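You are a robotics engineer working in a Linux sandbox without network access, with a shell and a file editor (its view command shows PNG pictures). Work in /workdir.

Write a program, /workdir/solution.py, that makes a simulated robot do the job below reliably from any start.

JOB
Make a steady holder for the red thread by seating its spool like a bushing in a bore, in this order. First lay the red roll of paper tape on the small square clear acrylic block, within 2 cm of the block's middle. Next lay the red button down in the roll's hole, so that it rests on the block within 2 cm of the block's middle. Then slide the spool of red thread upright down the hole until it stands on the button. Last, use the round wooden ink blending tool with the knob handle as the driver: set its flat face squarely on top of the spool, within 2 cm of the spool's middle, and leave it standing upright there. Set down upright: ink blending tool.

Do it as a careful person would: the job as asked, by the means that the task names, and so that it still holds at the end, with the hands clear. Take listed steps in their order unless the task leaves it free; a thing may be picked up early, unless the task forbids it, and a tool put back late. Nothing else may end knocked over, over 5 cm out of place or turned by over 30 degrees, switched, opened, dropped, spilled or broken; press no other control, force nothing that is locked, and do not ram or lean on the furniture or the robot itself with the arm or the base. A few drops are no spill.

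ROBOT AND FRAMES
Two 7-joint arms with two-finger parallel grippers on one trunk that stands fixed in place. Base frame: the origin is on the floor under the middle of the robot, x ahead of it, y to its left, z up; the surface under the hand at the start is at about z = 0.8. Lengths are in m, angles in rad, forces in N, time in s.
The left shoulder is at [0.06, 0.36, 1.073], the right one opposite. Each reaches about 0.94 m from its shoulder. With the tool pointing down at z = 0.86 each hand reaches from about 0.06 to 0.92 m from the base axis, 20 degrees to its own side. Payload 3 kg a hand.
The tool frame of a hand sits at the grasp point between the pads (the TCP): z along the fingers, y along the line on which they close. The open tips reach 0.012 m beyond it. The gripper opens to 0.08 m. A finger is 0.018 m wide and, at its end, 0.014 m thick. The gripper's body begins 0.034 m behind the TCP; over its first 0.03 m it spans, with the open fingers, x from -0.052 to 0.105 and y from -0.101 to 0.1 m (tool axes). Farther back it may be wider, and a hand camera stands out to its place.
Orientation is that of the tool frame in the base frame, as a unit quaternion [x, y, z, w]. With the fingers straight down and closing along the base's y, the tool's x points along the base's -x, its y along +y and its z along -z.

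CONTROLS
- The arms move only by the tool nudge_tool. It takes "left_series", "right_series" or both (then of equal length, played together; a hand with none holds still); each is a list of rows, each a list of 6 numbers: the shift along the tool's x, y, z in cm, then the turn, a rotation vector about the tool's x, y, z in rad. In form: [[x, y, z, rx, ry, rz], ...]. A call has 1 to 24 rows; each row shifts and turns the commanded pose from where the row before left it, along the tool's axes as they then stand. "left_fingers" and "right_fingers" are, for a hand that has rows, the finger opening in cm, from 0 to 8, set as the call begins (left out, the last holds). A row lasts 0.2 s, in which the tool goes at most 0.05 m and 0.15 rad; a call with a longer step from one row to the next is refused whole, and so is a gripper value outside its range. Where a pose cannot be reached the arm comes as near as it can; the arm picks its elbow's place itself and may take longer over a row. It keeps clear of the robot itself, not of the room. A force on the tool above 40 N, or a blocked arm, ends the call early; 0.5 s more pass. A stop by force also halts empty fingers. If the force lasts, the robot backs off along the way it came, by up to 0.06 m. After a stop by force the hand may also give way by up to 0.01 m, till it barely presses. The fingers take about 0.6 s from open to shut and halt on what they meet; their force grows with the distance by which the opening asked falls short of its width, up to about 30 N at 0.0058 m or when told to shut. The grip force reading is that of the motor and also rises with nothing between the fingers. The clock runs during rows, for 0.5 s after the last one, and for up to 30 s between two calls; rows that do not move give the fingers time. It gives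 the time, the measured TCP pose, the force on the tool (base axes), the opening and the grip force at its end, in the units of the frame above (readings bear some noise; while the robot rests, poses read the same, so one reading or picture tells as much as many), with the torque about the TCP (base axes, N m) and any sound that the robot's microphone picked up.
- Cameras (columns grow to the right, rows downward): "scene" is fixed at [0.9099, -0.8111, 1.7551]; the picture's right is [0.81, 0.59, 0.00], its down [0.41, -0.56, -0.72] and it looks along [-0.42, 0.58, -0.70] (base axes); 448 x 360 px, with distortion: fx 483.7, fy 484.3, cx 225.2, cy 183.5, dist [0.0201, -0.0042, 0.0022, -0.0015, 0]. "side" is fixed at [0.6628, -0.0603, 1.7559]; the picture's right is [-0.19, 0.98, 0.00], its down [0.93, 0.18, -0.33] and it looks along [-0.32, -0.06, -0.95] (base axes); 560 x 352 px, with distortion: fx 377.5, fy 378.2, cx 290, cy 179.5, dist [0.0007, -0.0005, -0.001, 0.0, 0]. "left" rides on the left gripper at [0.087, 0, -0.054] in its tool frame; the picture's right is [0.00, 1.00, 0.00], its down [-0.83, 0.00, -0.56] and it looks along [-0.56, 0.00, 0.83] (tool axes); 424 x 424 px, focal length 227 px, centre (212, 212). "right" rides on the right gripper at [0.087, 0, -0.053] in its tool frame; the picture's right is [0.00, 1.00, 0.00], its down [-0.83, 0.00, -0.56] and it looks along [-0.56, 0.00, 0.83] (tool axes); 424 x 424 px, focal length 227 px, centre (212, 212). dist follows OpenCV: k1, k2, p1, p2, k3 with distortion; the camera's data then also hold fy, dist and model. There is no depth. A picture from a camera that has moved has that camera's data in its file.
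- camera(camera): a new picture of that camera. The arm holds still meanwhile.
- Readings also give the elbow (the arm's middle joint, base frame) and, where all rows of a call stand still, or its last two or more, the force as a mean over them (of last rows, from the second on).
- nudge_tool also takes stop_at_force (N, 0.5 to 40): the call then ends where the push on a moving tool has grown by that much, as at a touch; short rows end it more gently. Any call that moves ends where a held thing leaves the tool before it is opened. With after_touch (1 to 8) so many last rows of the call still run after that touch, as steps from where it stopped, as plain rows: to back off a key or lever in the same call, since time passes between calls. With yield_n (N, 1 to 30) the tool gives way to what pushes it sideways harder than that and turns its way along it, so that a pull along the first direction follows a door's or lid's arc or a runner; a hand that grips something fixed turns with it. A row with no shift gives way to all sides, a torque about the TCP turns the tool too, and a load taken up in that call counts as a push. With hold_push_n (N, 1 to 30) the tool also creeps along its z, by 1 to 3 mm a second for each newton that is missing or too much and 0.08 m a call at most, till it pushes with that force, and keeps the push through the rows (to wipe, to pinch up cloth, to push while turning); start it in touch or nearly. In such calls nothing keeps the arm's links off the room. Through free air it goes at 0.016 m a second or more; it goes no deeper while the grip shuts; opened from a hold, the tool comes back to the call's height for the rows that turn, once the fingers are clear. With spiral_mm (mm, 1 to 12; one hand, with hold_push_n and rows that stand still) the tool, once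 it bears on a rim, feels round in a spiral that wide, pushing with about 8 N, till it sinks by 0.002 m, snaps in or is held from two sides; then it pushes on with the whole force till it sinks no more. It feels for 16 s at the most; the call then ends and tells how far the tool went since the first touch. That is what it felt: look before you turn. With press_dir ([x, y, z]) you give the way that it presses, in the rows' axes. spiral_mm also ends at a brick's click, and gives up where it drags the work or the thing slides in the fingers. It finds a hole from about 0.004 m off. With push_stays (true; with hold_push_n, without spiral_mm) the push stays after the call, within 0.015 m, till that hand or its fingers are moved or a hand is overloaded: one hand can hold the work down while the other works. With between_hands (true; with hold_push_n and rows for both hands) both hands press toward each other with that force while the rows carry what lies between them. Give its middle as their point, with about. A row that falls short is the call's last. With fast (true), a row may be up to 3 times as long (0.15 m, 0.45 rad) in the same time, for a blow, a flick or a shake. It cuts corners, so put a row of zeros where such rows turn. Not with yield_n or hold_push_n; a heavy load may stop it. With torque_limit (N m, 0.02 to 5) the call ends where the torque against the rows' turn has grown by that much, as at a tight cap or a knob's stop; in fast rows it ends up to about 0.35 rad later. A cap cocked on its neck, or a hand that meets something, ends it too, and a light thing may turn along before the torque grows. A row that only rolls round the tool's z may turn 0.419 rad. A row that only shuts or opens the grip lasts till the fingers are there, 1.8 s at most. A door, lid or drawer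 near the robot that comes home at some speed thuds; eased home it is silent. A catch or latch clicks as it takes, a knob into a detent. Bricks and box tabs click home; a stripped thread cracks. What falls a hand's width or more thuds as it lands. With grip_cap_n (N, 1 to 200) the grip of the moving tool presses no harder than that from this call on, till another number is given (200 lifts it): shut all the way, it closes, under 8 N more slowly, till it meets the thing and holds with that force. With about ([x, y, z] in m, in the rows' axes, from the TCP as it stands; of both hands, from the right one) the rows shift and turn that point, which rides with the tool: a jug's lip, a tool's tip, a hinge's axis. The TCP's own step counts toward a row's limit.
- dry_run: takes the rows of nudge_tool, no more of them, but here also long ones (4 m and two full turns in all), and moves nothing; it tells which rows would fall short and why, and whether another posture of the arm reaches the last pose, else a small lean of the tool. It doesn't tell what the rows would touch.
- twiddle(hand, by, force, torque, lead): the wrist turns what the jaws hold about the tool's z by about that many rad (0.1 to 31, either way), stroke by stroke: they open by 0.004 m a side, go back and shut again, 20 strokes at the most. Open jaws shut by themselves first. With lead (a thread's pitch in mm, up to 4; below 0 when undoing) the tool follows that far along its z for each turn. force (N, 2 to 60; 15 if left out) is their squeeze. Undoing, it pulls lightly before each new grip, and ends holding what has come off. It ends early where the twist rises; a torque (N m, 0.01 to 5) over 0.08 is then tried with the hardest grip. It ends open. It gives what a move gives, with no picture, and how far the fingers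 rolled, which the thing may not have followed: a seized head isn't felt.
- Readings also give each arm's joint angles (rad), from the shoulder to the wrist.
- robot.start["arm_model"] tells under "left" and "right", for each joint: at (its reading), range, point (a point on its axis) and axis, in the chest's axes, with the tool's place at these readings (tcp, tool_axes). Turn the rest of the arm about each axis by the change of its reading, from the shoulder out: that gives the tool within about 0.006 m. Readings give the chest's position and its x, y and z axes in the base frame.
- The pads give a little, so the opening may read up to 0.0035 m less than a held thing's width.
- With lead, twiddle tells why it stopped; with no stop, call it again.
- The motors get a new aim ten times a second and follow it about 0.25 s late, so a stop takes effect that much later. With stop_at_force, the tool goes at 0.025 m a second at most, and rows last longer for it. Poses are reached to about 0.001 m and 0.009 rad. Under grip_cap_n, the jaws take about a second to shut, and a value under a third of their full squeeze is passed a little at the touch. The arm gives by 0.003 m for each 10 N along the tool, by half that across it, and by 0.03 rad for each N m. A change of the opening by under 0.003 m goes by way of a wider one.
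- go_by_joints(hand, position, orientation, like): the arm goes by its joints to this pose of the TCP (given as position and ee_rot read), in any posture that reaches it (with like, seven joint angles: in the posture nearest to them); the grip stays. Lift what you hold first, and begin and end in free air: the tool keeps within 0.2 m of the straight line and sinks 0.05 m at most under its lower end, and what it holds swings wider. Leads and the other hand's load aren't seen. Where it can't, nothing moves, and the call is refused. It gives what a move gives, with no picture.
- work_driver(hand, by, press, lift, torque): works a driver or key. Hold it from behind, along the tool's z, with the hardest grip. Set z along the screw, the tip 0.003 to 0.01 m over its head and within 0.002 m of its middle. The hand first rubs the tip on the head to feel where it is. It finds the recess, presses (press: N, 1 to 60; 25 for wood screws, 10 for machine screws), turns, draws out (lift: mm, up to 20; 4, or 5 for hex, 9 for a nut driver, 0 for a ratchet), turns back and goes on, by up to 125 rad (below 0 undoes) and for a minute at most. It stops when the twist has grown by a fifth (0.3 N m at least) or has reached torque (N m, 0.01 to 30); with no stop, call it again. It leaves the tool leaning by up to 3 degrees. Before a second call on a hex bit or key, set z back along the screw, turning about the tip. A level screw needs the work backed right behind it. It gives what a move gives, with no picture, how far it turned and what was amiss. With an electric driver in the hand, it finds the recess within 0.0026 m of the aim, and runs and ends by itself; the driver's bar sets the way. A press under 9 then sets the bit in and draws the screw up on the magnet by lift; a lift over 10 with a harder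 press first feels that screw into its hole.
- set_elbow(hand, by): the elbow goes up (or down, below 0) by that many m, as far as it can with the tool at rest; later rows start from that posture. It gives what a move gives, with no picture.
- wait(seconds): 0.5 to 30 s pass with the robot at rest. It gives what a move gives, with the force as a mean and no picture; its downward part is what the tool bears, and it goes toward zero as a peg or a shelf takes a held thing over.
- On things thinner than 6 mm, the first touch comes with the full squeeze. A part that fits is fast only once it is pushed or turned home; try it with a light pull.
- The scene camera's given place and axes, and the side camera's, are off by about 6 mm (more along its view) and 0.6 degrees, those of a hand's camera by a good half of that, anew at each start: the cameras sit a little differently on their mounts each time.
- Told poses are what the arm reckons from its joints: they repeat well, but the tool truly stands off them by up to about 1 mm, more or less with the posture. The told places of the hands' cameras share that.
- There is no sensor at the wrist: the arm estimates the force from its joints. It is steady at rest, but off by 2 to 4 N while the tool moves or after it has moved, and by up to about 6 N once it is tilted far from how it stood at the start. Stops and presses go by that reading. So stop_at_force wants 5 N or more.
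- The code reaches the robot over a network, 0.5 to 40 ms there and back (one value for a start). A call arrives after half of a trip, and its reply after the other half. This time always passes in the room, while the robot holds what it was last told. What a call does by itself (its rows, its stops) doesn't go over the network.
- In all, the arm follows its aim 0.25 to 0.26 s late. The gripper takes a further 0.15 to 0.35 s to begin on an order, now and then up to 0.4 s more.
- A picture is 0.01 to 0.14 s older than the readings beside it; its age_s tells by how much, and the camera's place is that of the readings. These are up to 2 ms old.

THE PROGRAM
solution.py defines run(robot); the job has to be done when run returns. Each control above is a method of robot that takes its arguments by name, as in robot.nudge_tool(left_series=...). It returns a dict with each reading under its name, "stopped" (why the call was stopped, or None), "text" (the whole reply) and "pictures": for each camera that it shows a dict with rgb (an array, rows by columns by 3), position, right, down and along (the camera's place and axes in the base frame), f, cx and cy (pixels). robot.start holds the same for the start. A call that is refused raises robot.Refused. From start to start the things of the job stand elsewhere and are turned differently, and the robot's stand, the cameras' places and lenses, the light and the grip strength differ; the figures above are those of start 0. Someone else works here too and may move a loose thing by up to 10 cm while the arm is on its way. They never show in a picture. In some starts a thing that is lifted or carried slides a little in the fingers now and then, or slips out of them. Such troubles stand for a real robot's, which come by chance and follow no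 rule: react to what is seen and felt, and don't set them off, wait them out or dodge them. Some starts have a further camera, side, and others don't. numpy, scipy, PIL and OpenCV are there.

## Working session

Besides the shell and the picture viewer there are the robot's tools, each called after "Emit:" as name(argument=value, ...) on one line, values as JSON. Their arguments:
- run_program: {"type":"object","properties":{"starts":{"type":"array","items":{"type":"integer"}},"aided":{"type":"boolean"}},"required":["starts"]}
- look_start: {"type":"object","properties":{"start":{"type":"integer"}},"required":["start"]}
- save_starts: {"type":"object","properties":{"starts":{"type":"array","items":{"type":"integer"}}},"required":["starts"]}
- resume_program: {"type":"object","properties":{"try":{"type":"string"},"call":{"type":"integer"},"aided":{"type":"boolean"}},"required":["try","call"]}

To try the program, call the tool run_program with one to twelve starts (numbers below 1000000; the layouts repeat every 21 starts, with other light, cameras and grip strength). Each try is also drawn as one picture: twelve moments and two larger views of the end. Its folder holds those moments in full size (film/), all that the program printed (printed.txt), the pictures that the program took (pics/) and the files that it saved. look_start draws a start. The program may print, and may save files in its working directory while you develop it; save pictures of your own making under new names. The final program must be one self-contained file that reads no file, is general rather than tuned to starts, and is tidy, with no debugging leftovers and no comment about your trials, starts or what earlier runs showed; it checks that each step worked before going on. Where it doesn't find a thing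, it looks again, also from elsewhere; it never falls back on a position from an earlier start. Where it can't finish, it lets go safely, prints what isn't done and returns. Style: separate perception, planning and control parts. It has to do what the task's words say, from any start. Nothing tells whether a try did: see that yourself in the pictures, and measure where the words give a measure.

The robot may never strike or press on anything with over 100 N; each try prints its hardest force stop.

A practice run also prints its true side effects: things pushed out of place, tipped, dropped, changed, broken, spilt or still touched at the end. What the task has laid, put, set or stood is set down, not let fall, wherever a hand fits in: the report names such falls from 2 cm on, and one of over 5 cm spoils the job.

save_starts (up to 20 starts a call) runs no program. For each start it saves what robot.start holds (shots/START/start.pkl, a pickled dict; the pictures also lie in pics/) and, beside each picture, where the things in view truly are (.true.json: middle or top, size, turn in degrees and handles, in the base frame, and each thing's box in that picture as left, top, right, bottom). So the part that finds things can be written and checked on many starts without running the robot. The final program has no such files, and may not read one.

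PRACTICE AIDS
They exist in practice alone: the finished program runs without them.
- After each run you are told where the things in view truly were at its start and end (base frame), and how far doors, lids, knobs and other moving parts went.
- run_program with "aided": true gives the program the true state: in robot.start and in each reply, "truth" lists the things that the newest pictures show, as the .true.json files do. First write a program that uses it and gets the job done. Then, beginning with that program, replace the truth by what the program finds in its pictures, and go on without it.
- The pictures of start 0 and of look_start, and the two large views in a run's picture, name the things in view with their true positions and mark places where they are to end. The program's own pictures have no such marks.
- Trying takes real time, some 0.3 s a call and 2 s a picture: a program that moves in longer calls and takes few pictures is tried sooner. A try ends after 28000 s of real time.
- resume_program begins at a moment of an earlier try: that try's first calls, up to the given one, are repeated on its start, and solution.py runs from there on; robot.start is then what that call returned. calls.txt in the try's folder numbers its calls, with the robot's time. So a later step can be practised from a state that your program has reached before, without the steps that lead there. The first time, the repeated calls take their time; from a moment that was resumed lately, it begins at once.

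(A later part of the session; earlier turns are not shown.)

View /workdir/dev/a.png

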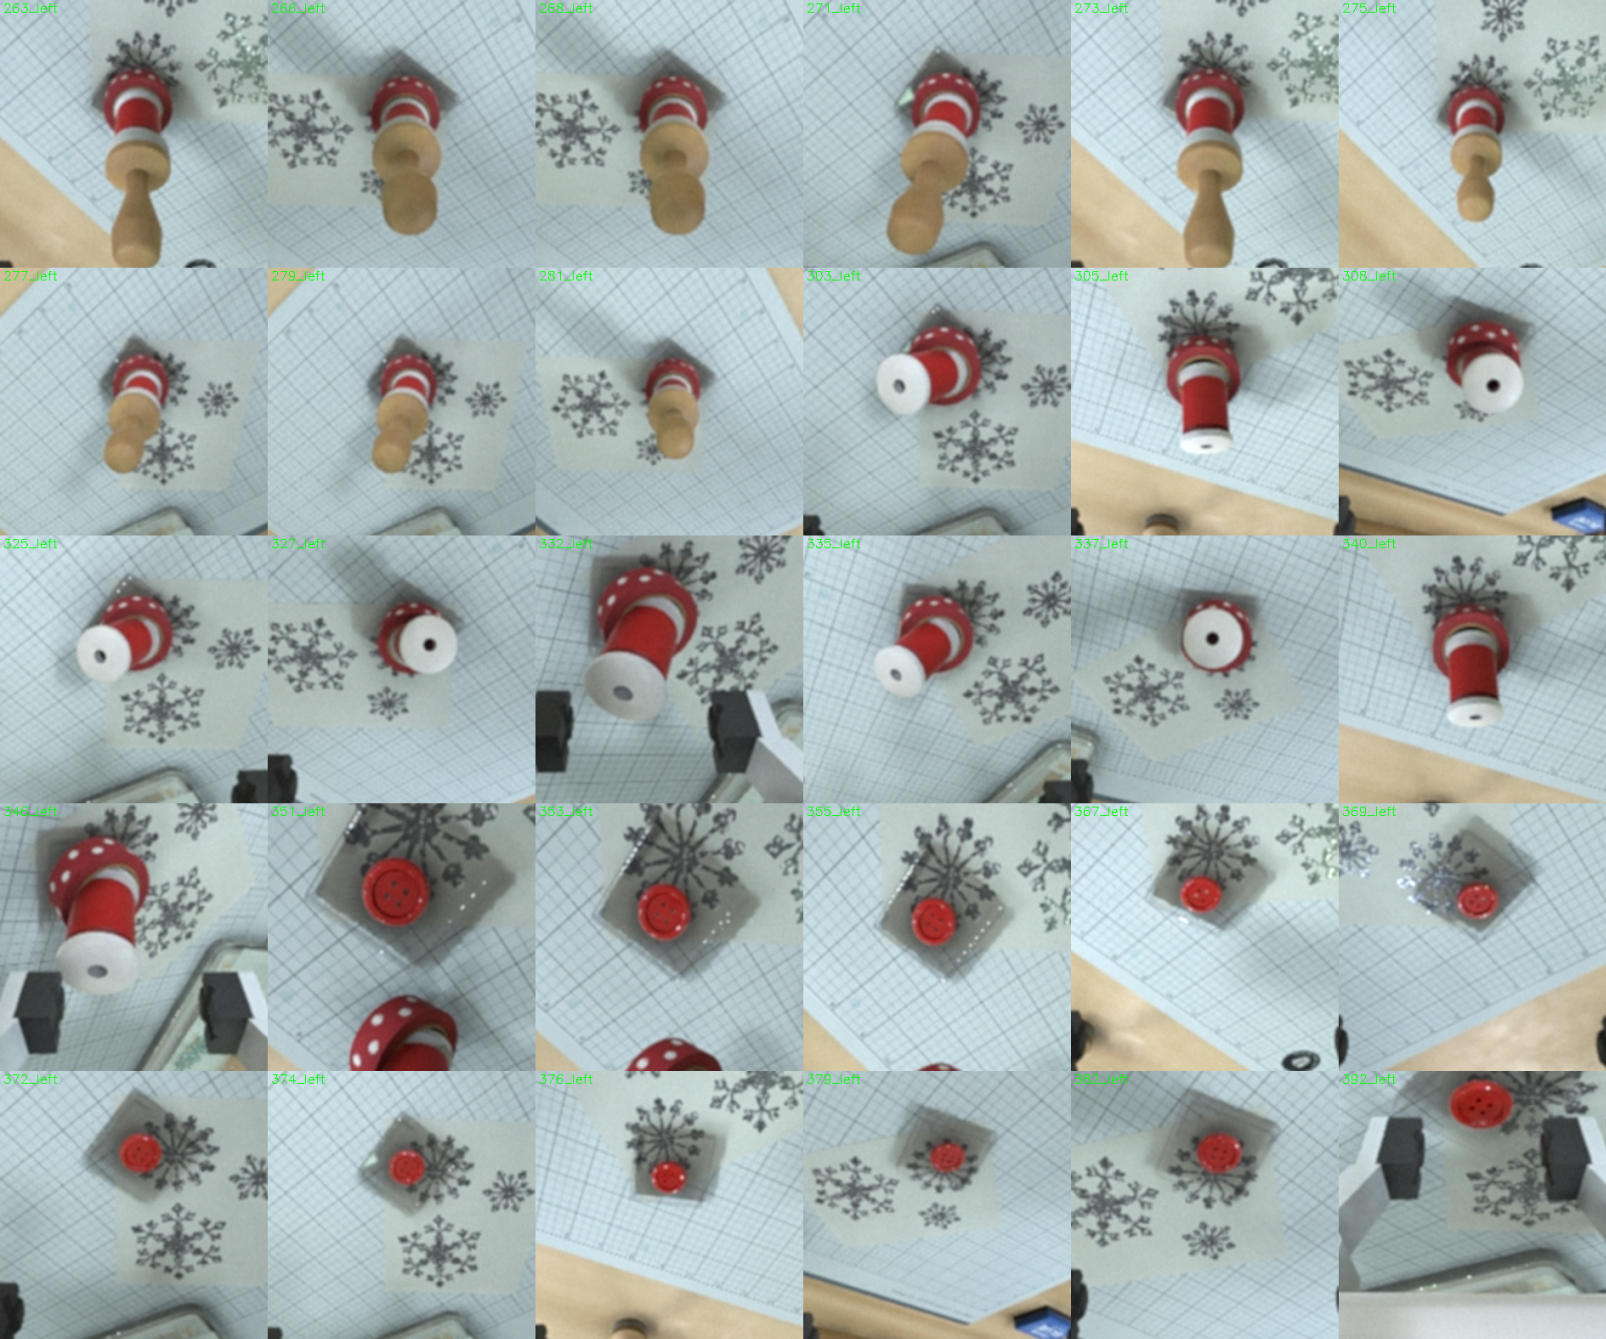

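```bash
cd /workdir; wc -l src/* solution.py; cat src/60_job.py
```

```text
    49 src/00_head.py
   148 src/10_things.py
   481 src/20_perception.py
   328 src/30_planning.py
   164 src/40_control.py
   320 src/50_bench.py
   222 src/60_job.py
   101 src/90_debug.py
  1712 solution.py
  3525 total


# =====================================================================================
# The job
# =====================================================================================

MOST_TROUBLES = 14
MOST_CORRECTIONS = 12
CENTRED = 0.45 * MM      # how far the spool may be off the middle of the hole by the arm's reckoning
SEEN_CENTRED = 0.9 * MM  # and by a picture
ON_PLACE = 12 * MM       # how far a thing may be off the middle of what it stands on


@dataclass(frozen=True)
class Step:
    """act brings a thing to its place; check raises Misplaced unless it is there."""
    shape: Shape
    words: str
    act: callable
    check: callable


class Job:
    """The four steps, and what to do when one of them goes wrong."""

    def __init__(self, robot):
        self.bench = Bench(robot)
        self.steps = (Step(ROLL, "lay the tape roll on the block", self.lay_roll, self.check_roll),
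                      Step(BUTTON, "lay the red button in the roll's hole", self.lay_button, self.check_button),
                      Step(SPOOL, "slide the spool into the roll's hole", self.seat_spool, self.check_spool),
                      Step(TOOL, "stand the blending tool on the spool", self.stand_tool, self.check_tool))
        self.acted = 0    # how many steps have been carried out
        self.checked = 0  # how many of them have been seen to hold
        self.spool_gap = None  # between the spool's foot and the button

    # ----- shared by the steps -----

    def placed(self, shape):
        """A thing that an earlier step has placed."""
        if shape not in self.bench.things:
            raise Misplaced(shape, "has gone from its place")
        return self.bench.things[shape]

    def make_room(self, shape):
        """Set aside what belongs above a thing but is already on or beside the block."""
        bench = self.bench
        for later in reversed(SHAPES[SHAPES.index(shape) + 1:]):
            body = bench.things.get(later)
            if body is not None and gap(body.foot, bench.block) < BLOCK_SIDE and bench.confirm(body)[0] is not None:
                bench.set_aside(later)

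    def views_of(self, arm, place, point):
        """Views of the point to which a load is to go, taken one by one as they are needed."""
        for pose in aiming_vantages(arm.reach, point, place, arm.load, self.bench.others(arm.load.shape)):
            yield self.bench.look_from(arm, pose)

    def fetch_for(self, shape, support_shape):
        """Bring a thing beside its support and see that again; gives the arm, its pose there and the support."""
        bench = self.bench
        self.make_room(shape)
        arm, place = bench.fetch(shape, self.placed(support_shape).top)
        known, base = self.placed(support_shape), [self.placed(ROLL)] if support_shape is SPOOL else []
        for view in self.views_of(arm, place, known.top):
            support = fit(view, known, 10, bench.others(support_shape), base)
            if support.score >= support_shape.least_score:
                bench.note(support)
                return arm, place, support
        raise Misplaced(support_shape, "is no longer in its place")

    def inspect(self, shape, foot):
        """Measure a thing that should stand on a point; gives it and the views."""
        body, views = self.bench.confirm(self.bench.things.get(shape, Body(shape, foot)))
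        if body is None:
            raise Misplaced(shape, "does not stand where it was set")
        if gap(body.foot, foot) > ON_PLACE or body.slant > 2 * UPRIGHT:
            raise Misplaced(shape, "is off its place")
        return body, views

    # ----- the steps -----

    def lay_roll(self):
        bench = self.bench
        block = bench.find_block()
        self.make_room(ROLL)
        arm, place = bench.fetch(ROLL, block)
        views = self.views_of(arm, place, block)
        if not any(found.score > 0.6 for view in views for found in search_blocks(view, block, 15 * MM)):
            raise Trouble("the block is no longer in its place")
        bench.release(arm, bench.set_down(arm, place, block))

    def check_roll(self):
        roll = self.inspect(ROLL, self.bench.block)[0]
        if abs(roll.foot[2] - self.bench.block[2]) > 6 * MM:
            raise Misplaced(ROLL, "does not have the block under it")

    def lay_button(self):
        """The fingers do not fit into the hole, so the button is let go with their tips at its rim."""
        arm, place, roll = self.fetch_for(BUTTON, ROLL)
        over_tips = tip_depth(place.lean) + (place.axes @ arm.load.foot)[2]
        self.bench.bring(arm, place, roll.top + UP * (over_tips + 1.5 * MM))
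        self.bench.let_go(arm, BUTTON)

    def check_button(self):
        """The button is glossy, so a highlight may hide its colour in any one view."""
        bench = self.bench
        roll = self.placed(ROLL)
        arm = bench.arm_to_see(roll.top, exactly=True)
        pose = overhead_vantage(arm.reach, roll.top, arm.aim.heading, bench.safe_height(arm))
        views = (bench.look_from(arm, pose.moved(aside * pose.axes[:, 1])) for aside in (0.0, 25 * MM, -25 * MM))
        button = Body(BUTTON, roll.foot, score=1.0)
        if not any(button_in_hole(view, fit(view, roll, others=[button])) for view in views):
            bench.lose(button)
            raise Misplaced(BUTTON, "does not lie flat in the roll's hole")
        bench.note(button)

    def seat_spool(self):
        """Lower the spool as far as it goes without force, and anew while it is off the middle."""
        bench = self.bench
        arm, place, roll = self.fetch_for(SPOOL, ROLL)
        bench.set_down(arm, place, roll.top)
        for _ in range(MOST_CORRECTIONS):
            if arm.carried[0].foot[2] < roll.top[2] - 8 * MM:
                break
            if gap(arm.carried[0].foot, roll.top) < CENTRED:
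                seen, spool = fit_landed(arm.look(), roll, bench.others(ROLL))
                if gap(spool.foot, seen.top) < SEEN_CENTRED and spool.slant < 2 * UPRIGHT:
                    break
                arm.take(spool.moved(roll.foot - seen.foot))
                if spool.slant >= 2 * UPRIGHT:
                    place = squared(place, arm.load)
                    bench.set_down(arm, place, roll.top, 4 * MM)
                    continue
            arm.hop(SETTLE_GAIN * at_height(roll.top - arm.carried[0].foot, 0.0))
        if gap(arm.carried[0].foot, roll.top) > SEEN_CENTRED:
            raise Trouble("the spool could not be centred on the roll's hole")
        bench.release(arm, arm.carried[0])

    def check_spool(self):
        bench = self.bench
        spool, views = self.inspect(SPOOL, self.placed(ROLL).top)
        roll, spool = fit_stack(views, self.placed(ROLL), spool)
        bench.note(roll)
        bench.note(spool)
        if gap(spool.foot, roll.foot) > 1.2 * MM or spool.slant > UPRIGHT:
            raise Misplaced(SPOOL, "does not stand upright in the middle of the roll's hole")
        self.spool_gap = spool.foot[2] - roll.foot[2] - BUTTON.height - 2 * CONTACT_GAP

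    def stand_tool(self):
        arm, place, spool = self.fetch_for(TOOL, SPOOL)
        self.bench.release(arm, self.bench.set_down(arm, place, spool.top))

    def check_tool(self):
        top = self.placed(SPOOL).top
        try:
            tool = self.inspect(TOOL, top)[0]
        except Misplaced:
            self.check_spool()  # it may have tipped under the tool
            raise
        if abs(tool.foot[2] - top[2]) > 5 * MM:
            raise Misplaced(TOOL, "does not have the spool under it")

    # ----- running them -----

    def go_on(self):
        while self.checked < len(self.steps):
            step = self.steps[self.checked]
            if self.acted == self.checked:
                step.act()
                self.acted += 1
            step.check()
            self.checked += 1

    def take_stock(self, trouble):
        """A step whose check has failed is done again; one that is only in doubt is checked again."""
        if isinstance(trouble, OutOfReach):
            self.bench.reaches[trouble.side].setbacks.append(trouble.pose)
        if isinstance(trouble, Slipped):
            self.bench.lose(trouble.body)
        if isinstance(trouble, Misplaced):
            index = SHAPES.index(trouble.shape)
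            if index == self.checked:
                self.acted = index
            self.checked = index

    def work(self):
        for _ in range(MOST_TROUBLES):
            try:
                self.bench.put_back()
                if not self.bench.surveys:
                    self.bench.survey(0, (ROLL, SPOOL, TOOL, BUTTON), block=True)
                return self.go_on()
            except Trouble as trouble:
                print("Trouble:", trouble)
                self.take_stock(trouble)

    def withdraw(self):
        """Set down whatever is still held and take both hands clear."""
        for action in (self.bench.put_back, self.bench.park):
            try:
                action()
            except Trouble as trouble:
                print("Trouble:", trouble)

    def report(self):
        missing = [step.words for step in self.steps[self.checked:]]
        if self.checked > 2 and self.spool_gap > 3 * MM:
            missing.insert(0, f"the spool does not stand on the button: it stopped in the roll's hole "
                              f"about {self.spool_gap / MM:.0f} mm above it and was not forced")
        for words in missing:
            print("Not done:", words)
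        if not missing:
            print("The thread holder is built.")


def run(robot):
    job = Job(robot)
    try:
        job.work()
    except Exception as error:  # whatever went wrong, the hands have to let go and clear
        print("Giving up:", repr(error))
    job.withdraw()
    job.report()
```

```bash
cd /workdir; cat src/00_head.py src/10_things.py src/20_perception.py
```

```text
"""Build a thread holder: tape roll on the acrylic block, button in its hole, spool, blending tool.

Parts: the things (known shapes), perception (pictures to places), planning (places to hand poses),
control (hand poses to robot calls) and the job (the steps, their checks and their retries).
Lengths are in m, angles in rad and forces in N, all in the base frame unless said otherwise.
"""
from contextlib import suppress
from dataclasses import dataclass, field, replace
from functools import cached_property
from itertools import chain, product

import cv2
import numpy as np
from scipy.optimize import least_squares
from scipy.spatial.transform import Rotation

MM = 0.001
AXES = np.eye(3)
UP = AXES[2]
TABLE_Z = 0.8
WORK_AREA = ((0.15, 1.0), (-0.6, 0.6))  # x and y limits within which things are looked for


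class Trouble(Exception):
    """A step cannot be finished."""


class OutOfReach(Trouble):
    """An arm has come only near to the pose to which it was to go."""

    def __init__(self, side, pose):
        super().__init__(f"the {side} arm cannot reach {pose.position.round(3)}")
        self.side, self.pose = side, pose


class Slipped(Trouble):
    """A load has left the fingers; body is where it would have been had it stayed."""

    def __init__(self, body):
        super().__init__(f"the {body.shape.name} slipped out of the fingers")
        self.body = body


class Misplaced(Trouble):
    """A thing is not where its step was to leave it."""

    def __init__(self, shape, complaint):
        super().__init__(f"the {shape.name} {complaint}")
        self.shape = shape


# =====================================================================================
# The things
# =====================================================================================

# Colours as (green / red, blue / red, brightness against the table).
TABLE = (0.87, 0.70, 1.0)
TAPE = (0.41, 0.44, 1.05)
TAPE_SIDE = (0.48, 0.45, 0.62)
CARDBOARD = (0.76, 0.58, 0.8)
HOLLOW = (0.84, 0.68, 0.48)
RED = (0.33, 0.28, 0.8)
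WHITE = (0.99, 0.99, 1.3)
WOOD = (0.80, 0.57, 1.0)
FOAM = (0.91, 0.81, 0.6)


@dataclass(frozen=True)
class Shape:
    """A solid of revolution.

    The outline runs from the middle of the foot out, up and in to the middle of the top. Each
    entry is a point (radius, height) in mm and the colour of the band that leads to it.
    """
    name: str
    outline: tuple
    grip_height: float  # of the TCP over the foot
    grip_width: float   # what the gripper reads when it holds the thing there
    least_score: float  # a match below this is not the thing
    droop: float = None  # of its axis when it lies on its side; None if it does not tip over

    @property
    def tall(self):
        return self.droop is not None

    @property
    def radius(self):
        return MM * max(radius for radius, _, _ in self.outline)

    @property
    def height(self):
        return MM * max(height for _, height, _ in self.outline)


ROLL = Shape("tape roll", (
    (0, 0, None), (13.4, 0, HOLLOW), (15.5, 0, CARDBOARD), (20.8, 0, TAPE), (20.8, 15, TAPE_SIDE),
    (15.5, 15, TAPE), (13.4, 15, CARDBOARD), (0, 15, HOLLOW)),
    grip_height=18 * MM, grip_width=40 * MM, least_score=0.72)
BUTTON = Shape("red button", (
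    (0, 0, None), (10.2, 0, RED), (10.2, 3, RED), (0, 3, RED)),
    grip_height=13.8 * MM, grip_width=20.5 * MM, least_score=0.72)
SPOOL = Shape("thread spool", (
    (0, 0, None), (2.7, 0, HOLLOW), (13.8, 0, WHITE), (13.8, 4.3, WHITE), (12, 6.7, WHITE), (12, 35.9, RED),
    (13.8, 38.3, WHITE), (13.8, 42.6, WHITE), (2.7, 42.6, WHITE), (0, 42.6, HOLLOW)),
    grip_height=41 * MM, grip_width=27 * MM, least_score=0.72, droop=0.0)
TOOL = Shape("blending tool", (
    (0, 0, None), (15.8, 0, FOAM), (15.8, 9.4, FOAM), (15.5, 13.5, WOOD), (6, 16.5, WOOD), (5.2, 27, WOOD),
    (7.6, 39.5, WOOD), (10.3, 50.5, WOOD), (8.5, 61.5, WOOD), (3, 65, WOOD), (0, 65, WOOD)),
    grip_height=54 * MM, grip_width=19 * MM, least_score=0.6, droop=0.15)

SHAPES = (ROLL, BUTTON, SPOOL, TOOL)  # as they are stacked
BLOCK_SIDE = 48 * MM
BLOCK_HEIGHT = 10 * MM
CIRCLE = np.array([(np.cos(angle), np.sin(angle)) for angle in np.radians(np.arange(0, 360, 9))])


@dataclass(frozen=True)
class Body:
    """A shape somewhere: the middle of its foot and the way from there to its top."""
    shape: Shape
    foot: np.ndarray
    axis: np.ndarray = field(default_factory=UP.copy)
    score: float = 0.0  # how well it matched the picture in which it was found

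    def point(self, height):
        return self.foot + height * self.axis

    def ring(self, radius, height):
        """Points on a circle round the axis."""
        return self.point(height) + radius * CIRCLE @ self.across

    @property
    def across(self):
        """Two unit vectors square to the axis."""
        return np.linalg.svd(self.axis[None])[2][1:]

    @property
    def middle(self):
        return self.point(self.shape.height / 2)

    @property
    def top(self):
        return self.point(self.shape.height)

    @property
    def tilt(self):
        """The rotation vector that takes the vertical to its axis."""
        sideways = np.cross(UP, self.axis)
        size = np.linalg.norm(sideways)
        return sideways * np.arctan2(size, self.axis[2]) / max(size, 1e-9)

    @property
    def slant(self):
        return float(np.linalg.norm(self.tilt))

    @property
    def lying(self):
        return self.slant > 0.8

    @property
    def ground(self):
        """The height of its lowest point."""
        spread = np.hypot(*self.axis[:2])
        return min(self.point(MM * height)[2] - MM * radius * spread for radius, height, _ in self.shape.outline)

    def moved(self, shift):
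        return replace(self, foot=self.foot + shift)

    def turned(self, turn):
        """Turned round its middle by a rotation vector."""
        axis = Rotation.from_rotvec(turn).apply(self.axis)
        return replace(self, foot=self.middle - axis * self.shape.height / 2, axis=axis)


def resting(shape, lying):
    """The ways in which a shape may rest on the table, with its middle over the origin."""
    if not lying:
        return [Body(shape, TABLE_Z * UP)]
    if not shape.tall:
        return []
    body = Body(shape, np.zeros(3), np.array([np.cos(shape.droop), 0.0, -np.sin(shape.droop)]))
    body = body.moved(at_height(-body.middle, TABLE_Z - body.ground))
    return [body.turned(angle * UP) for angle in np.radians(np.arange(0, 360 if shape.droop else 180, 30))]


def gap(a, b):
    """Level distance between two points."""
    return float(np.hypot(a[0] - b[0], a[1] - b[1]))


def level(angle):
    """The level unit vector of a compass angle."""
    return np.array([np.cos(angle), np.sin(angle), 0.0])


def at_height(point, z):
    return np.array([point[0], point[1], z])


# =====================================================================================
# Perception
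# =====================================================================================

BRIGHTNESS_WEIGHT = 0.1  # shadows change the brightness, so it counts for less than the hue
MISFIT_WEIGHTS = np.array([1.0, 1.0, 2.0])
OVERSAMPLING = 4
SEARCH_TILE = 32         # px
UPRIGHT = 0.045          # the slant up to which a thing counts as upright
CONTACT_GAP = 0.35 * MM  # between the outlines of things that touch
SQUARE_5 = np.ones((5, 5), np.uint8)
PERCHES = (0.0, 7 * MM, 14 * MM, 29 * MM)  # heights over the table at which a fallen thing is tried


class Camera:
    """A hand camera and its mount, which is refined from sightings of things at rest."""

    MOUNT_DOUBT = np.array([4 * MM] * 3 + [0.007] * 3)
    SIGHTING_DOUBT = 0.25  # px

    def __init__(self, picture, tcp, tool_axes):
        axes = np.column_stack([picture[key] for key in ("right", "down", "along")])
        self.told_place = tool_axes.T @ (np.asarray(picture["position"]) - tcp)
        self.told_axes = Rotation.from_matrix(tool_axes.T @ axes).as_matrix()
        self.focal = picture["f"]
        self.centre = np.array([picture["cx"], picture["cy"]]) - 0.5
        self.error = np.zeros(6)  # shift and turn of the mount in the tool frame
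        self.calibrated = False

    def frame(self, tcp, tool_axes):
        turn = Rotation.from_rotvec(self.error[3:]).as_matrix()
        return tcp + tool_axes @ (self.told_place + self.error[:3]), tool_axes @ turn @ self.told_axes

    def calibrate(self, sightings):
        """Fit the mount to (view, body) sightings of one thing; False if they do not agree."""
        marks = [(view, view.project(body.top)) for view, body in sightings]
        top = np.mean([body.top for _, body in sightings], axis=0)
        before = self.error

        def misses(unknowns):
            self.error = unknowns[:6] * self.MOUNT_DOUBT
            point = top + MM * np.append(unknowns[6:], 0)
            off = [(view.project(point) - pixel) / self.SIGHTING_DOUBT for view, pixel in marks]
            return np.concatenate(off + [unknowns[:6]])

        fit = least_squares(misses, np.zeros(8))
        agree = np.abs(misses(fit.x)).max() < 4
        if not agree:
            self.error = before
        return agree


@dataclass
class View:
    """A picture of a hand camera, with the hand's pose, opening and load when it was taken."""
    rgb: np.ndarray
    camera: Camera
    tcp: np.ndarray
    tool_axes: np.ndarray
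    opening: float
    carried: list

    @property
    def eye(self):
        return self.camera.frame(self.tcp, self.tool_axes)[0]

    def project(self, points):
        eye, axes = self.camera.frame(self.tcp, self.tool_axes)
        local = (points - eye) @ axes
        return self.camera.focal * local[..., :2] / np.maximum(local[..., 2:], 10 * MM) + self.camera.centre

    def cast(self, pixel, z):
        """The point at height z that a pixel shows, or None if its ray does not go down to z."""
        eye, axes = self.camera.frame(self.tcp, self.tool_axes)
        ray = axes @ np.append((pixel - self.camera.centre) / self.camera.focal, 1.0)
        return eye + ray * (z - eye[2]) / ray[2] if ray[2] < -0.2 else None

    def shows(self, point):
        column, row = np.round(self.project(point)).astype(int)
        rows, columns = self.free.shape
        return 0 <= row < rows and 0 <= column < columns and bool(self.free[row, column])

    @cached_property
    def free(self):
        """1 where the hand is not in the way."""
        mask = np.ones(self.rgb.shape[:2], np.uint8)
        pad = (2 if self.camera.calibrated else 6) * MM
        inner = self.opening / 2
        parts = [[(x, y, -34 * MM + pad) for x in (-0.1, 32 * MM) for y in (-0.1, 0.1)]]
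        for side in (-1, 1):
            corners = [(inner - pad, 13 * MM + pad), (inner + 14 * MM + pad, 13 * MM + pad),
                       (inner - pad, -34 * MM), (inner + 30 * MM + pad, -34 * MM)]
            parts.append([(x, side * y, z) for x in (-10 * MM - pad, 10 * MM + pad) for y, z in corners])
        for part in parts:
            pixels = self.project(self.tcp + np.array(part) @ self.tool_axes.T)
            cv2.fillConvexPoly(mask, cv2.convexHull(np.round(pixels).astype(np.int32)), 0)
        return mask

    @cached_property
    def colours(self):
        """Per pixel green / red, blue / red and weighted log brightness, balanced on the table."""
        red, green, blue = cv2.split(cv2.GaussianBlur(self.rgb.astype(np.float32), (0, 0), 0.6) + 4)
        hue = np.dstack([green / red, blue / red]).clip(0, 1.3)
        wooden = (hue[..., 0] > 0.68) & (hue[..., 1] < np.minimum(0.85, hue[..., 0] - 0.07)) & (self.free > 0)
        if wooden.mean() > 0.1:
            hue *= np.array(TABLE[:2]) / np.median(hue[wooden], axis=0)
        return np.dstack([hue, BRIGHTNESS_WEIGHT * np.log(red / np.median(red))]).astype(np.float32)

    def from_above(self, layer, points):
        """A picture layer looked up at a grid of points; beyond the picture it is zero."""
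        pixels = self.project(points).astype(np.float32)
        return cv2.remap(layer, pixels[..., 0], pixels[..., 1], cv2.INTER_LINEAR)


def level_grid(centre, half_side, step, turn=0.0):
    """Points of a level square round centre; rows advance along the compass angle turn."""
    offsets = step * np.arange(-round(half_side / step), round(half_side / step) + 1)
    return centre + offsets[:, None, None] * level(turn) + offsets[None, :, None] * level(turn + np.pi / 2)


def colour_code(colour):
    return np.array([colour[0], colour[1], BRIGHTNESS_WEIGHT * np.log(colour[2])], np.float32)


def visible_bands(view, body):
    """A body's bands as (pixel points, colour), in the order in which they cover each other."""
    ring = body.ring(1.0, 0.0) - body.foot
    outline = body.shape.outline
    rings = view.project(np.array([body.point(MM * h) + MM * r * ring for r, h, _ in outline]))
    eye_height = (view.eye - body.foot) @ body.axis / MM
    bands = []
    for index, ((r0, h0, _), (r1, h1, colour)) in enumerate(zip(outline, outline[1:])):
        if h0 != h1 or (r0 > r1) == (eye_height > h0):
            bands.append((abs((h0 + h1) / 2 - eye_height), max(r0, r1), index, colour))
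    return [(rings[index:index + 2].reshape(-1, 2), colour) for _, _, index, colour in sorted(bands, reverse=True)]


def paint(bands, corner, size):
    """For each colour, the share of each pixel that it covers in a window of the picture."""
    palette = sorted({colour for _, colour in bands})
    canvas = np.zeros((size[1] * OVERSAMPLING, size[0] * OVERSAMPLING), np.uint8)
    for points, colour in bands:
        fine = np.round(((points - corner + 0.5) * OVERSAMPLING - 0.5) * 16).astype(np.int32)
        cv2.fillConvexPoly(canvas, cv2.convexHull(fine), palette.index(colour) + 1, shift=4)
    shares = [cv2.resize((canvas == index + 1).astype(np.float32), tuple(size), interpolation=cv2.INTER_AREA)
              for index in range(len(palette))]
    return palette, np.dstack(shares)


def window(layer, corner, size):
    """A part of a picture layer; beyond the picture it is zero."""
    shift = np.array([[1, 0, -corner[0]], [0, 1, -corner[1]]], np.float32)
    return cv2.warpAffine(layer, shift, tuple(size), flags=cv2.INTER_NEAREST)


class Template:
    """How a stack of bodies, the lowest first, and a narrow border round it should look in a view.

    Pixels that the hand or other bodies take up are left out.
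    """

    def __init__(self, view, stack, others=()):
        self.view = view
        points = np.vstack([points for body in stack for points, _ in visible_bands(view, body)])
        points = points.clip(-100, np.array(view.free.shape[::-1]) + 100)
        border = int(np.clip(5 * MM * view.camera.focal / np.linalg.norm(stack[-1].middle - view.eye), 4, 7))
        self.corner = np.floor(points.min(axis=0)).astype(int) - border
        self.size = np.ceil(points.max(axis=0)).astype(int) + border + 1 - self.corner
        palette, shares = self.draw(stack)
        self.colours = np.array([colour_code(colour) for colour in palette + [TABLE]])
< truncated lines 370-384 >
...s = paint(bands, self.corner, self.size)
        self.shares = cv2.GaussianBlur(np.dstack([shares, 1 - shares.sum(axis=2)]), (0, 0), 1.0)
        return palette, shares

    def samples(self):
        return self.shares[self.seen], window(self.view.colours, self.corner, self.size)[self.seen]

    def adopt_colours(self):
        """Take each part's colour from the picture, so that only the outline is compared."""
        shares, found = self.samples()
        pull = 3 * np.eye(len(self.colours))
        self.colours = np.linalg.solve(shares.T @ shares + pull, shares.T @ found + pull @ self.colours)

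    def misfit(self, stack):
        """What is left of the picture when the best colouring of a slightly moved stack is taken from it."""
        self.draw(stack)
        shares, found = self.samples()
        colours = np.linalg.solve(shares.T @ shares + 0.1 * np.eye(shares.shape[1]), shares.T @ found)
        return ((shares @ colours - found) * MISFIT_WEIGHTS).ravel()

    def best_shift(self, reach, mask):
        """The shift in px, up to reach, at which the template is most like the picture, and that likeness."""
        scene = window(self.view.colours, self.corner - reach, self.size + 2 * reach)
        scene[window(self.view.free, self.corner - reach, self.size + 2 * reach) == 0] = self.colours[-1]
        likeness = cv2.matchTemplate(scene, (self.shares @ self.colours).astype(np.float32),
                                     cv2.TM_CCOEFF_NORMED, mask=mask.astype(np.uint8))
        likeness = np.nan_to_num(likeness, posinf=0, neginf=0)
        row, column = np.unravel_index(likeness.argmax(), likeness.shape)
        shift = np.array([column, row], float) - reach
        if 0 < min(row, column) and max(row, column) < 2 * reach:
            for axis, (before, peak, after) in enumerate((likeness[row, column - 1:column + 2],
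                                                          likeness[row - 1:row + 2, column])):
                shift[axis] += 0.5 * (after - before) / max(2 * peak - before - after, 1e-6)
        return shift, likeness[row, column]

    def score(self):
        """Likeness of the picture to the thing's own colours, marked down if it is too faint."""
        shares, found = self.samples()
        around = shares[:, -1] > 0.9
        if around.sum() < 10 or self.cover[self.seen].sum() < 0.4 * self.cover.sum():
            return 0.0
        expected = shares @ np.vstack([self.colours[:-1], np.median(found[around], axis=0)])
        expected, found = expected - expected.mean(axis=0), found - found.mean(axis=0)
        shared = np.sum(expected * found)
        strength = shared / np.sum(expected ** 2)
        likeness = shared / np.sqrt(np.sum(expected ** 2) * np.sum(found ** 2) + 1e-9)
        return float(likeness * np.clip(strength / 0.45, 0, 1))


def shifted(view, body, shift):
    """The body slid at its height so that its picture moves by shift px."""
    middle = view.cast(view.project(body.middle) + shift, body.middle[2])
    return body if middle is None else body.moved(middle - body.middle)


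def fit(view, guess, reach=8, others=(), base=()):
    """The guess slid at its height to where it fits the view best, with its score; its base slides along."""
    def template_of(body):
        return Template(view, [part.moved(body.foot - guess.foot) for part in base] + [body], others)

    body = guess
    for round_ in range(4):
        template = template_of(body)
        if template.seen.sum() < 30:
            return replace(body, score=0.0)
        if round_:
            template.adopt_colours()
        body = shifted(view, body, template.best_shift(2 if round_ else reach, template.seen)[0])
    return replace(body, score=template_of(body).score())


def align(view, body, others=()):
    """A lying body turned and slid to where it fits the view best."""
    for step in (0.2, 0.1, 0.05) if body.lying else ():
        fits = [fit(view, body.turned(angle * UP), 3, others) for angle in (-step, 0, step)]
        body = max(fits, key=lambda found: found.score)
    return body


def in_work_area(point):
    return all(low < value < high for value, (low, high) in zip(point, WORK_AREA))


def search(view, shape, lying=False):
    """Wherever in a view the shape seems to stand or lie on the table, the best match first."""
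    rows, columns = view.free.shape
    warmest = min(colour[1] for _, _, colour in shape.outline[1:])
    warm = (view.colours[..., 1] < 0.3 * warmest + 0.7 * TABLE[1]) & (view.free > 0)
    promising = cv2.dilate(warm.astype(np.uint8), np.ones((2 * SEARCH_TILE,) * 2))
    hits = []
    for row, column, stance in product(range(SEARCH_TILE // 2, rows, SEARCH_TILE),
                                       range(SEARCH_TILE // 2, columns, SEARCH_TILE), resting(shape, lying)):
        if not promising[row, column]:
            continue
        middle = view.cast(np.array([column, row]), stance.middle[2])
        if middle is None or not in_work_area(middle) or np.linalg.norm(middle - view.eye) > 0.65:
            continue
        guess = stance.moved(middle - stance.middle)
        template = Template(view, [guess])
        shift, likeness = template.best_shift(SEARCH_TILE // 2 + 1, template.mask)
        if likeness > 0.45:
            hits.append(replace(shifted(view, guess, shift), score=likeness))
    hits.sort(key=lambda hit: -hit.score)
    return [align(view, body) for body in distinct(fit(view, hit, reach=3) for hit in hits[:40])[:6]]


def distinct(bodies):
    """The bodies by falling score, without repeats of one place."""
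    kept = []
    for body in sorted(bodies, key=lambda body: -body.score):
        if all(gap(body.middle, other.middle) > 15 * MM for other in kept):
            kept.append(body)
    return kept


@dataclass(frozen=True)
class Block:
    """The clear block: the middle of its top face and how well it matched."""
    middle: np.ndarray
    score: float


def block_scores(view, points, step):
    """For each point of a level grid, how clearly a square of the block's size dims the ground there."""
    light = np.log(view.from_above(view.rgb.astype(np.float32).mean(axis=2), points) + 4)
    light = cv2.morphologyEx(light, cv2.MORPH_CLOSE, np.ones((round(7 * MM / step),) * 2))
    layers = np.dstack([light, view.from_above(view.colours, points)[..., :2],
                        view.from_above(view.free.astype(np.float32), points)])
    inner, outer, third = (round(length / step) for length in
                           (BLOCK_SIDE / 2 - 3 * MM, BLOCK_SIDE / 2 + 6 * MM, BLOCK_SIDE / 3))
    sides = []
    for axis in (0, 1):
        strips = cv2.blur(layers, (third | 1, 3) if axis == 0 else (3, third | 1))
        for side in (-1, 1):
            inside, outside = (np.roll(strips, side * distance, axis) for distance in (inner, outer))
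            dimming = outside[..., 0] - inside[..., 0]
            tint = np.abs(outside[..., 1:3] - inside[..., 1:3]).max(axis=2)
            clear = np.minimum((0.9 - dimming) / 0.3, (0.2 - tint) / 0.08)
            edge = np.minimum(np.tanh(dimming / 0.13), clear).clip(-0.5, 1)
            edge *= np.minimum(inside[..., 3], outside[..., 3]) > 0.99
            sides.append(sum(np.roll(edge, along, 1 - axis) for along in (-third, 0, third)) / 3)
    total = 0.7 * np.mean(sides, axis=0) + 0.3 * np.min(sides, axis=0)
    total[:outer], total[-outer:], total[:, :outer], total[:, -outer:] = 0, 0, 0, 0
    return cv2.GaussianBlur(total, (0, 0), 1.0)


def search_blocks(view, centre, half_side, step=1.5 * MM):
    """Wherever round centre the clear block seems to lie, the best match first."""
    found = []
    for turn in np.radians(np.arange(0, 90, 7.5)):
        points = level_grid(at_height(centre, TABLE_Z + BLOCK_HEIGHT / 2), half_side + BLOCK_SIDE, step, turn)
        scores = block_scores(view, points, step)
        peaks = (scores >= cv2.dilate(scores, np.ones((15, 15)))) & (scores > 0.3)
        found += [Block(point, float(score)) for point, score in zip(points[peaks], scores[peaks])
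                  if in_work_area(point) and gap(point, centre) <= half_side]
    return distinct(found)


def rank(views, shape, fallen=False):
    """Likely places of a thing, the best first, judged by all the views that show them.

    A thing that has fallen may also lie on its side, or on top of something else.
    """
    def judged(lead):
        scores = [fit(view, lead, reach=5).score for view in views
                  if view.shows(lead.middle) and np.linalg.norm(lead.middle - view.eye) < 0.55]
        scores = [score for score in scores if score > 0]
        return replace(lead, score=(sum(scores) + 0.5) / (len(scores) + 1))

    leads = []
    for view, lying in product(views, (False, True) if fallen else (False,)):
        for body in search(view, shape, lying):
            ray = view.eye - body.middle
            leads += [judged(body.moved(ray * rise / ray[2])) for rise in (PERCHES if fallen else (0.0,))
                      if body.score > 0.5]
    return [lead for lead in distinct(leads) if lead.score > 0.5]


def rank_blocks(views):
    """Likely places of the clear block, the best first, judged by the best two views of each."""
    found = [search_blocks(view, view.cast(view.camera.centre, TABLE_Z), 0.35, 2 * MM) for view in views]
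    leads = []
    for lead in distinct(sum(found, [])):
        scores = sorted(max([block.score for block in blocks if gap(block.middle, lead.middle) < 20 * MM], default=0.3)
                        for blocks in found)
        leads.append(replace(lead, score=float(np.mean(scores[-2:]))))
    return [lead for lead in distinct(leads) if lead.score > 0.45]


def triangulate(views, guess, others=()):
    """The body placed in all three directions from views of different sides; None if they disagree."""
    body = align(views[0], fit(views[0], guess, 14, others), others) if guess.lying else guess
    for first in (True, False):
        fits = [fit(view, body, 14 if first else 4, others) for view in views]
        rays = [found.middle - view.eye for view, found in zip(views, fits)]
        sideways = [AXES - np.outer(ray, ray) / (ray @ ray) for ray in rays]
        middle = np.linalg.solve(sum(sideways), sum(flat @ view.eye for flat, view in zip(sideways, views)))
        score = float(np.mean([found.score for found in fits]))
        if np.linalg.norm(middle - body.middle) > 40 * MM or score < 0.3:
            return None
        body = replace(body.moved(middle - body.middle), score=score)
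        if first and body.shape is not BUTTON:
            body = polish(views, [body], slides(0, AXES) + tilts(0, body.across), others)[0]
            body = body.turned(-body.tilt) if body.slant < UPRIGHT else body
    miss = max(np.linalg.norm(flat @ (middle - view.eye)) for flat, view in zip(sideways, views))
    return body if may_rest(body) and miss < 1.5 * MM and body.score >= body.shape.least_score else None


def may_rest(body):
    """Whether a thing could stay where it seems to be: neither in the air nor half fallen."""
    highest = TABLE_Z + PERCHES[-1] + (SPOOL.height if body.shape is TOOL else 0.0)
    return body.ground < highest + 5 * MM and not 0.6 < body.slant < 1.2


def polish(views, stack, freedoms, others=()):
    """A stack of bodies moved by least squares to where its drawing matches the views best.

    Each freedom names a body by its index, and a shift and a turn of one small step.
    """
    def nudged(amounts):
        bodies = list(stack)
        for amount, (index, shift, turn) in zip(amounts, freedoms):
            bodies[index] = bodies[index].moved(amount * shift).turned(amount * turn)
        return bodies

    def misfit(amounts):
        return np.concatenate([template.misfit(nudged(amounts)) for template in templates])

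    amounts = np.zeros(len(freedoms))
    for _ in range(12):
        templates = [Template(view, nudged(amounts), others) for view in views]
        slopes = np.column_stack([misfit(amounts + step) - misfit(amounts - step) for step in np.eye(len(amounts))]) / 2
        left = misfit(amounts)
        weights = (1 + (left / 0.1) ** 2) ** -0.5
        change = np.linalg.lstsq(slopes * weights[:, None], -left * weights, rcond=None)[0].clip(-5, 5)
        amounts += 1.4 * change
        if np.abs(change).max() < 0.1:
            break
    return nudged(amounts)


def slides(index, directions):
    return [(index, 0.3 * MM * direction, np.zeros(3)) for direction in directions]


def tilts(index, axes):
    return [(index, np.zeros(3), 0.015 * axis) for axis in axes]


def swings(index, body):
    """Tilts of a held body round the place at which it is gripped."""
    lever = body.middle - body.point(body.shape.grip_height)
    return [(index, np.cross(turn, lever), turn) for _, _, turn in tilts(index, body.across)]


def clutter_round(view, body):
    """Points near a thing where something other than the bare table shows."""
    points = level_grid(at_height(body.middle, body.ground + 3 * MM), 70 * MM, 2 * MM)
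    own = paint(visible_bands(view, body), np.zeros(2), view.free.shape[::-1])[1].sum(axis=2)
    seen = view.from_above(view.free * (cv2.dilate(own, np.ones((7, 7))) == 0), points) > 0
    hue = view.from_above(view.colours, points)[..., :2]
    return points[seen & (np.abs(hue - TABLE[:2]).max(axis=2) > 0.17)]


def recognise(view, guess, others):
    """The thing at the guessed place or, if it has been moved, near it; None if it does not show."""
    body = fit(view, guess, 14, others)
    if body.score >= guess.shape.least_score:
        return body
    leads = [fit(view, lead, 3, others) for lead in search(view, guess.shape) if gap(lead.foot, guess.foot) < 0.16]
    return next((lead for lead in distinct(leads) if lead.score >= guess.shape.least_score), None)


def fit_landed(view, roll, others):
    """The roll and the held spool that has touched down on it, as one view shows them together.

    The touch tells how far the spool has slid down in the fingers, the picture how it has swung.
    """
    spool = view.carried[0]
    spool = spool.moved(UP * (roll.top[2] + CONTACT_GAP - spool.foot[2]))
    return polish([view], [roll, spool], slides(0, AXES[:2]) + slides(1, AXES[:2]) + swings(1, spool), others)


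def fit_stack(views, support, body):
    """The exact place of a support, and the exact place and tilt of what stands on it."""
    return polish(views, [support, body], slides(0, AXES[:2]) + slides(1, AXES) + tilts(1, body.across))


def button_in_hole(view, roll):
    """Whether a view from straight above shows the button lying flat in the roll's hole."""
    points = level_grid(roll.point(BUTTON.height), 14 * MM, 0.5 * MM)
    offsets = points - roll.point(BUTTON.height)
    red = (view.from_above(view.colours, points)[..., 0] < 0.66) & (np.linalg.norm(offsets, axis=2) < 13 * MM)
    share = red.sum() * (0.5 * MM) ** 2 / (np.pi * BUTTON.radius ** 2)
    return share > 0.7 and np.linalg.norm(offsets[red].mean(axis=0)) < 4 * MM
```

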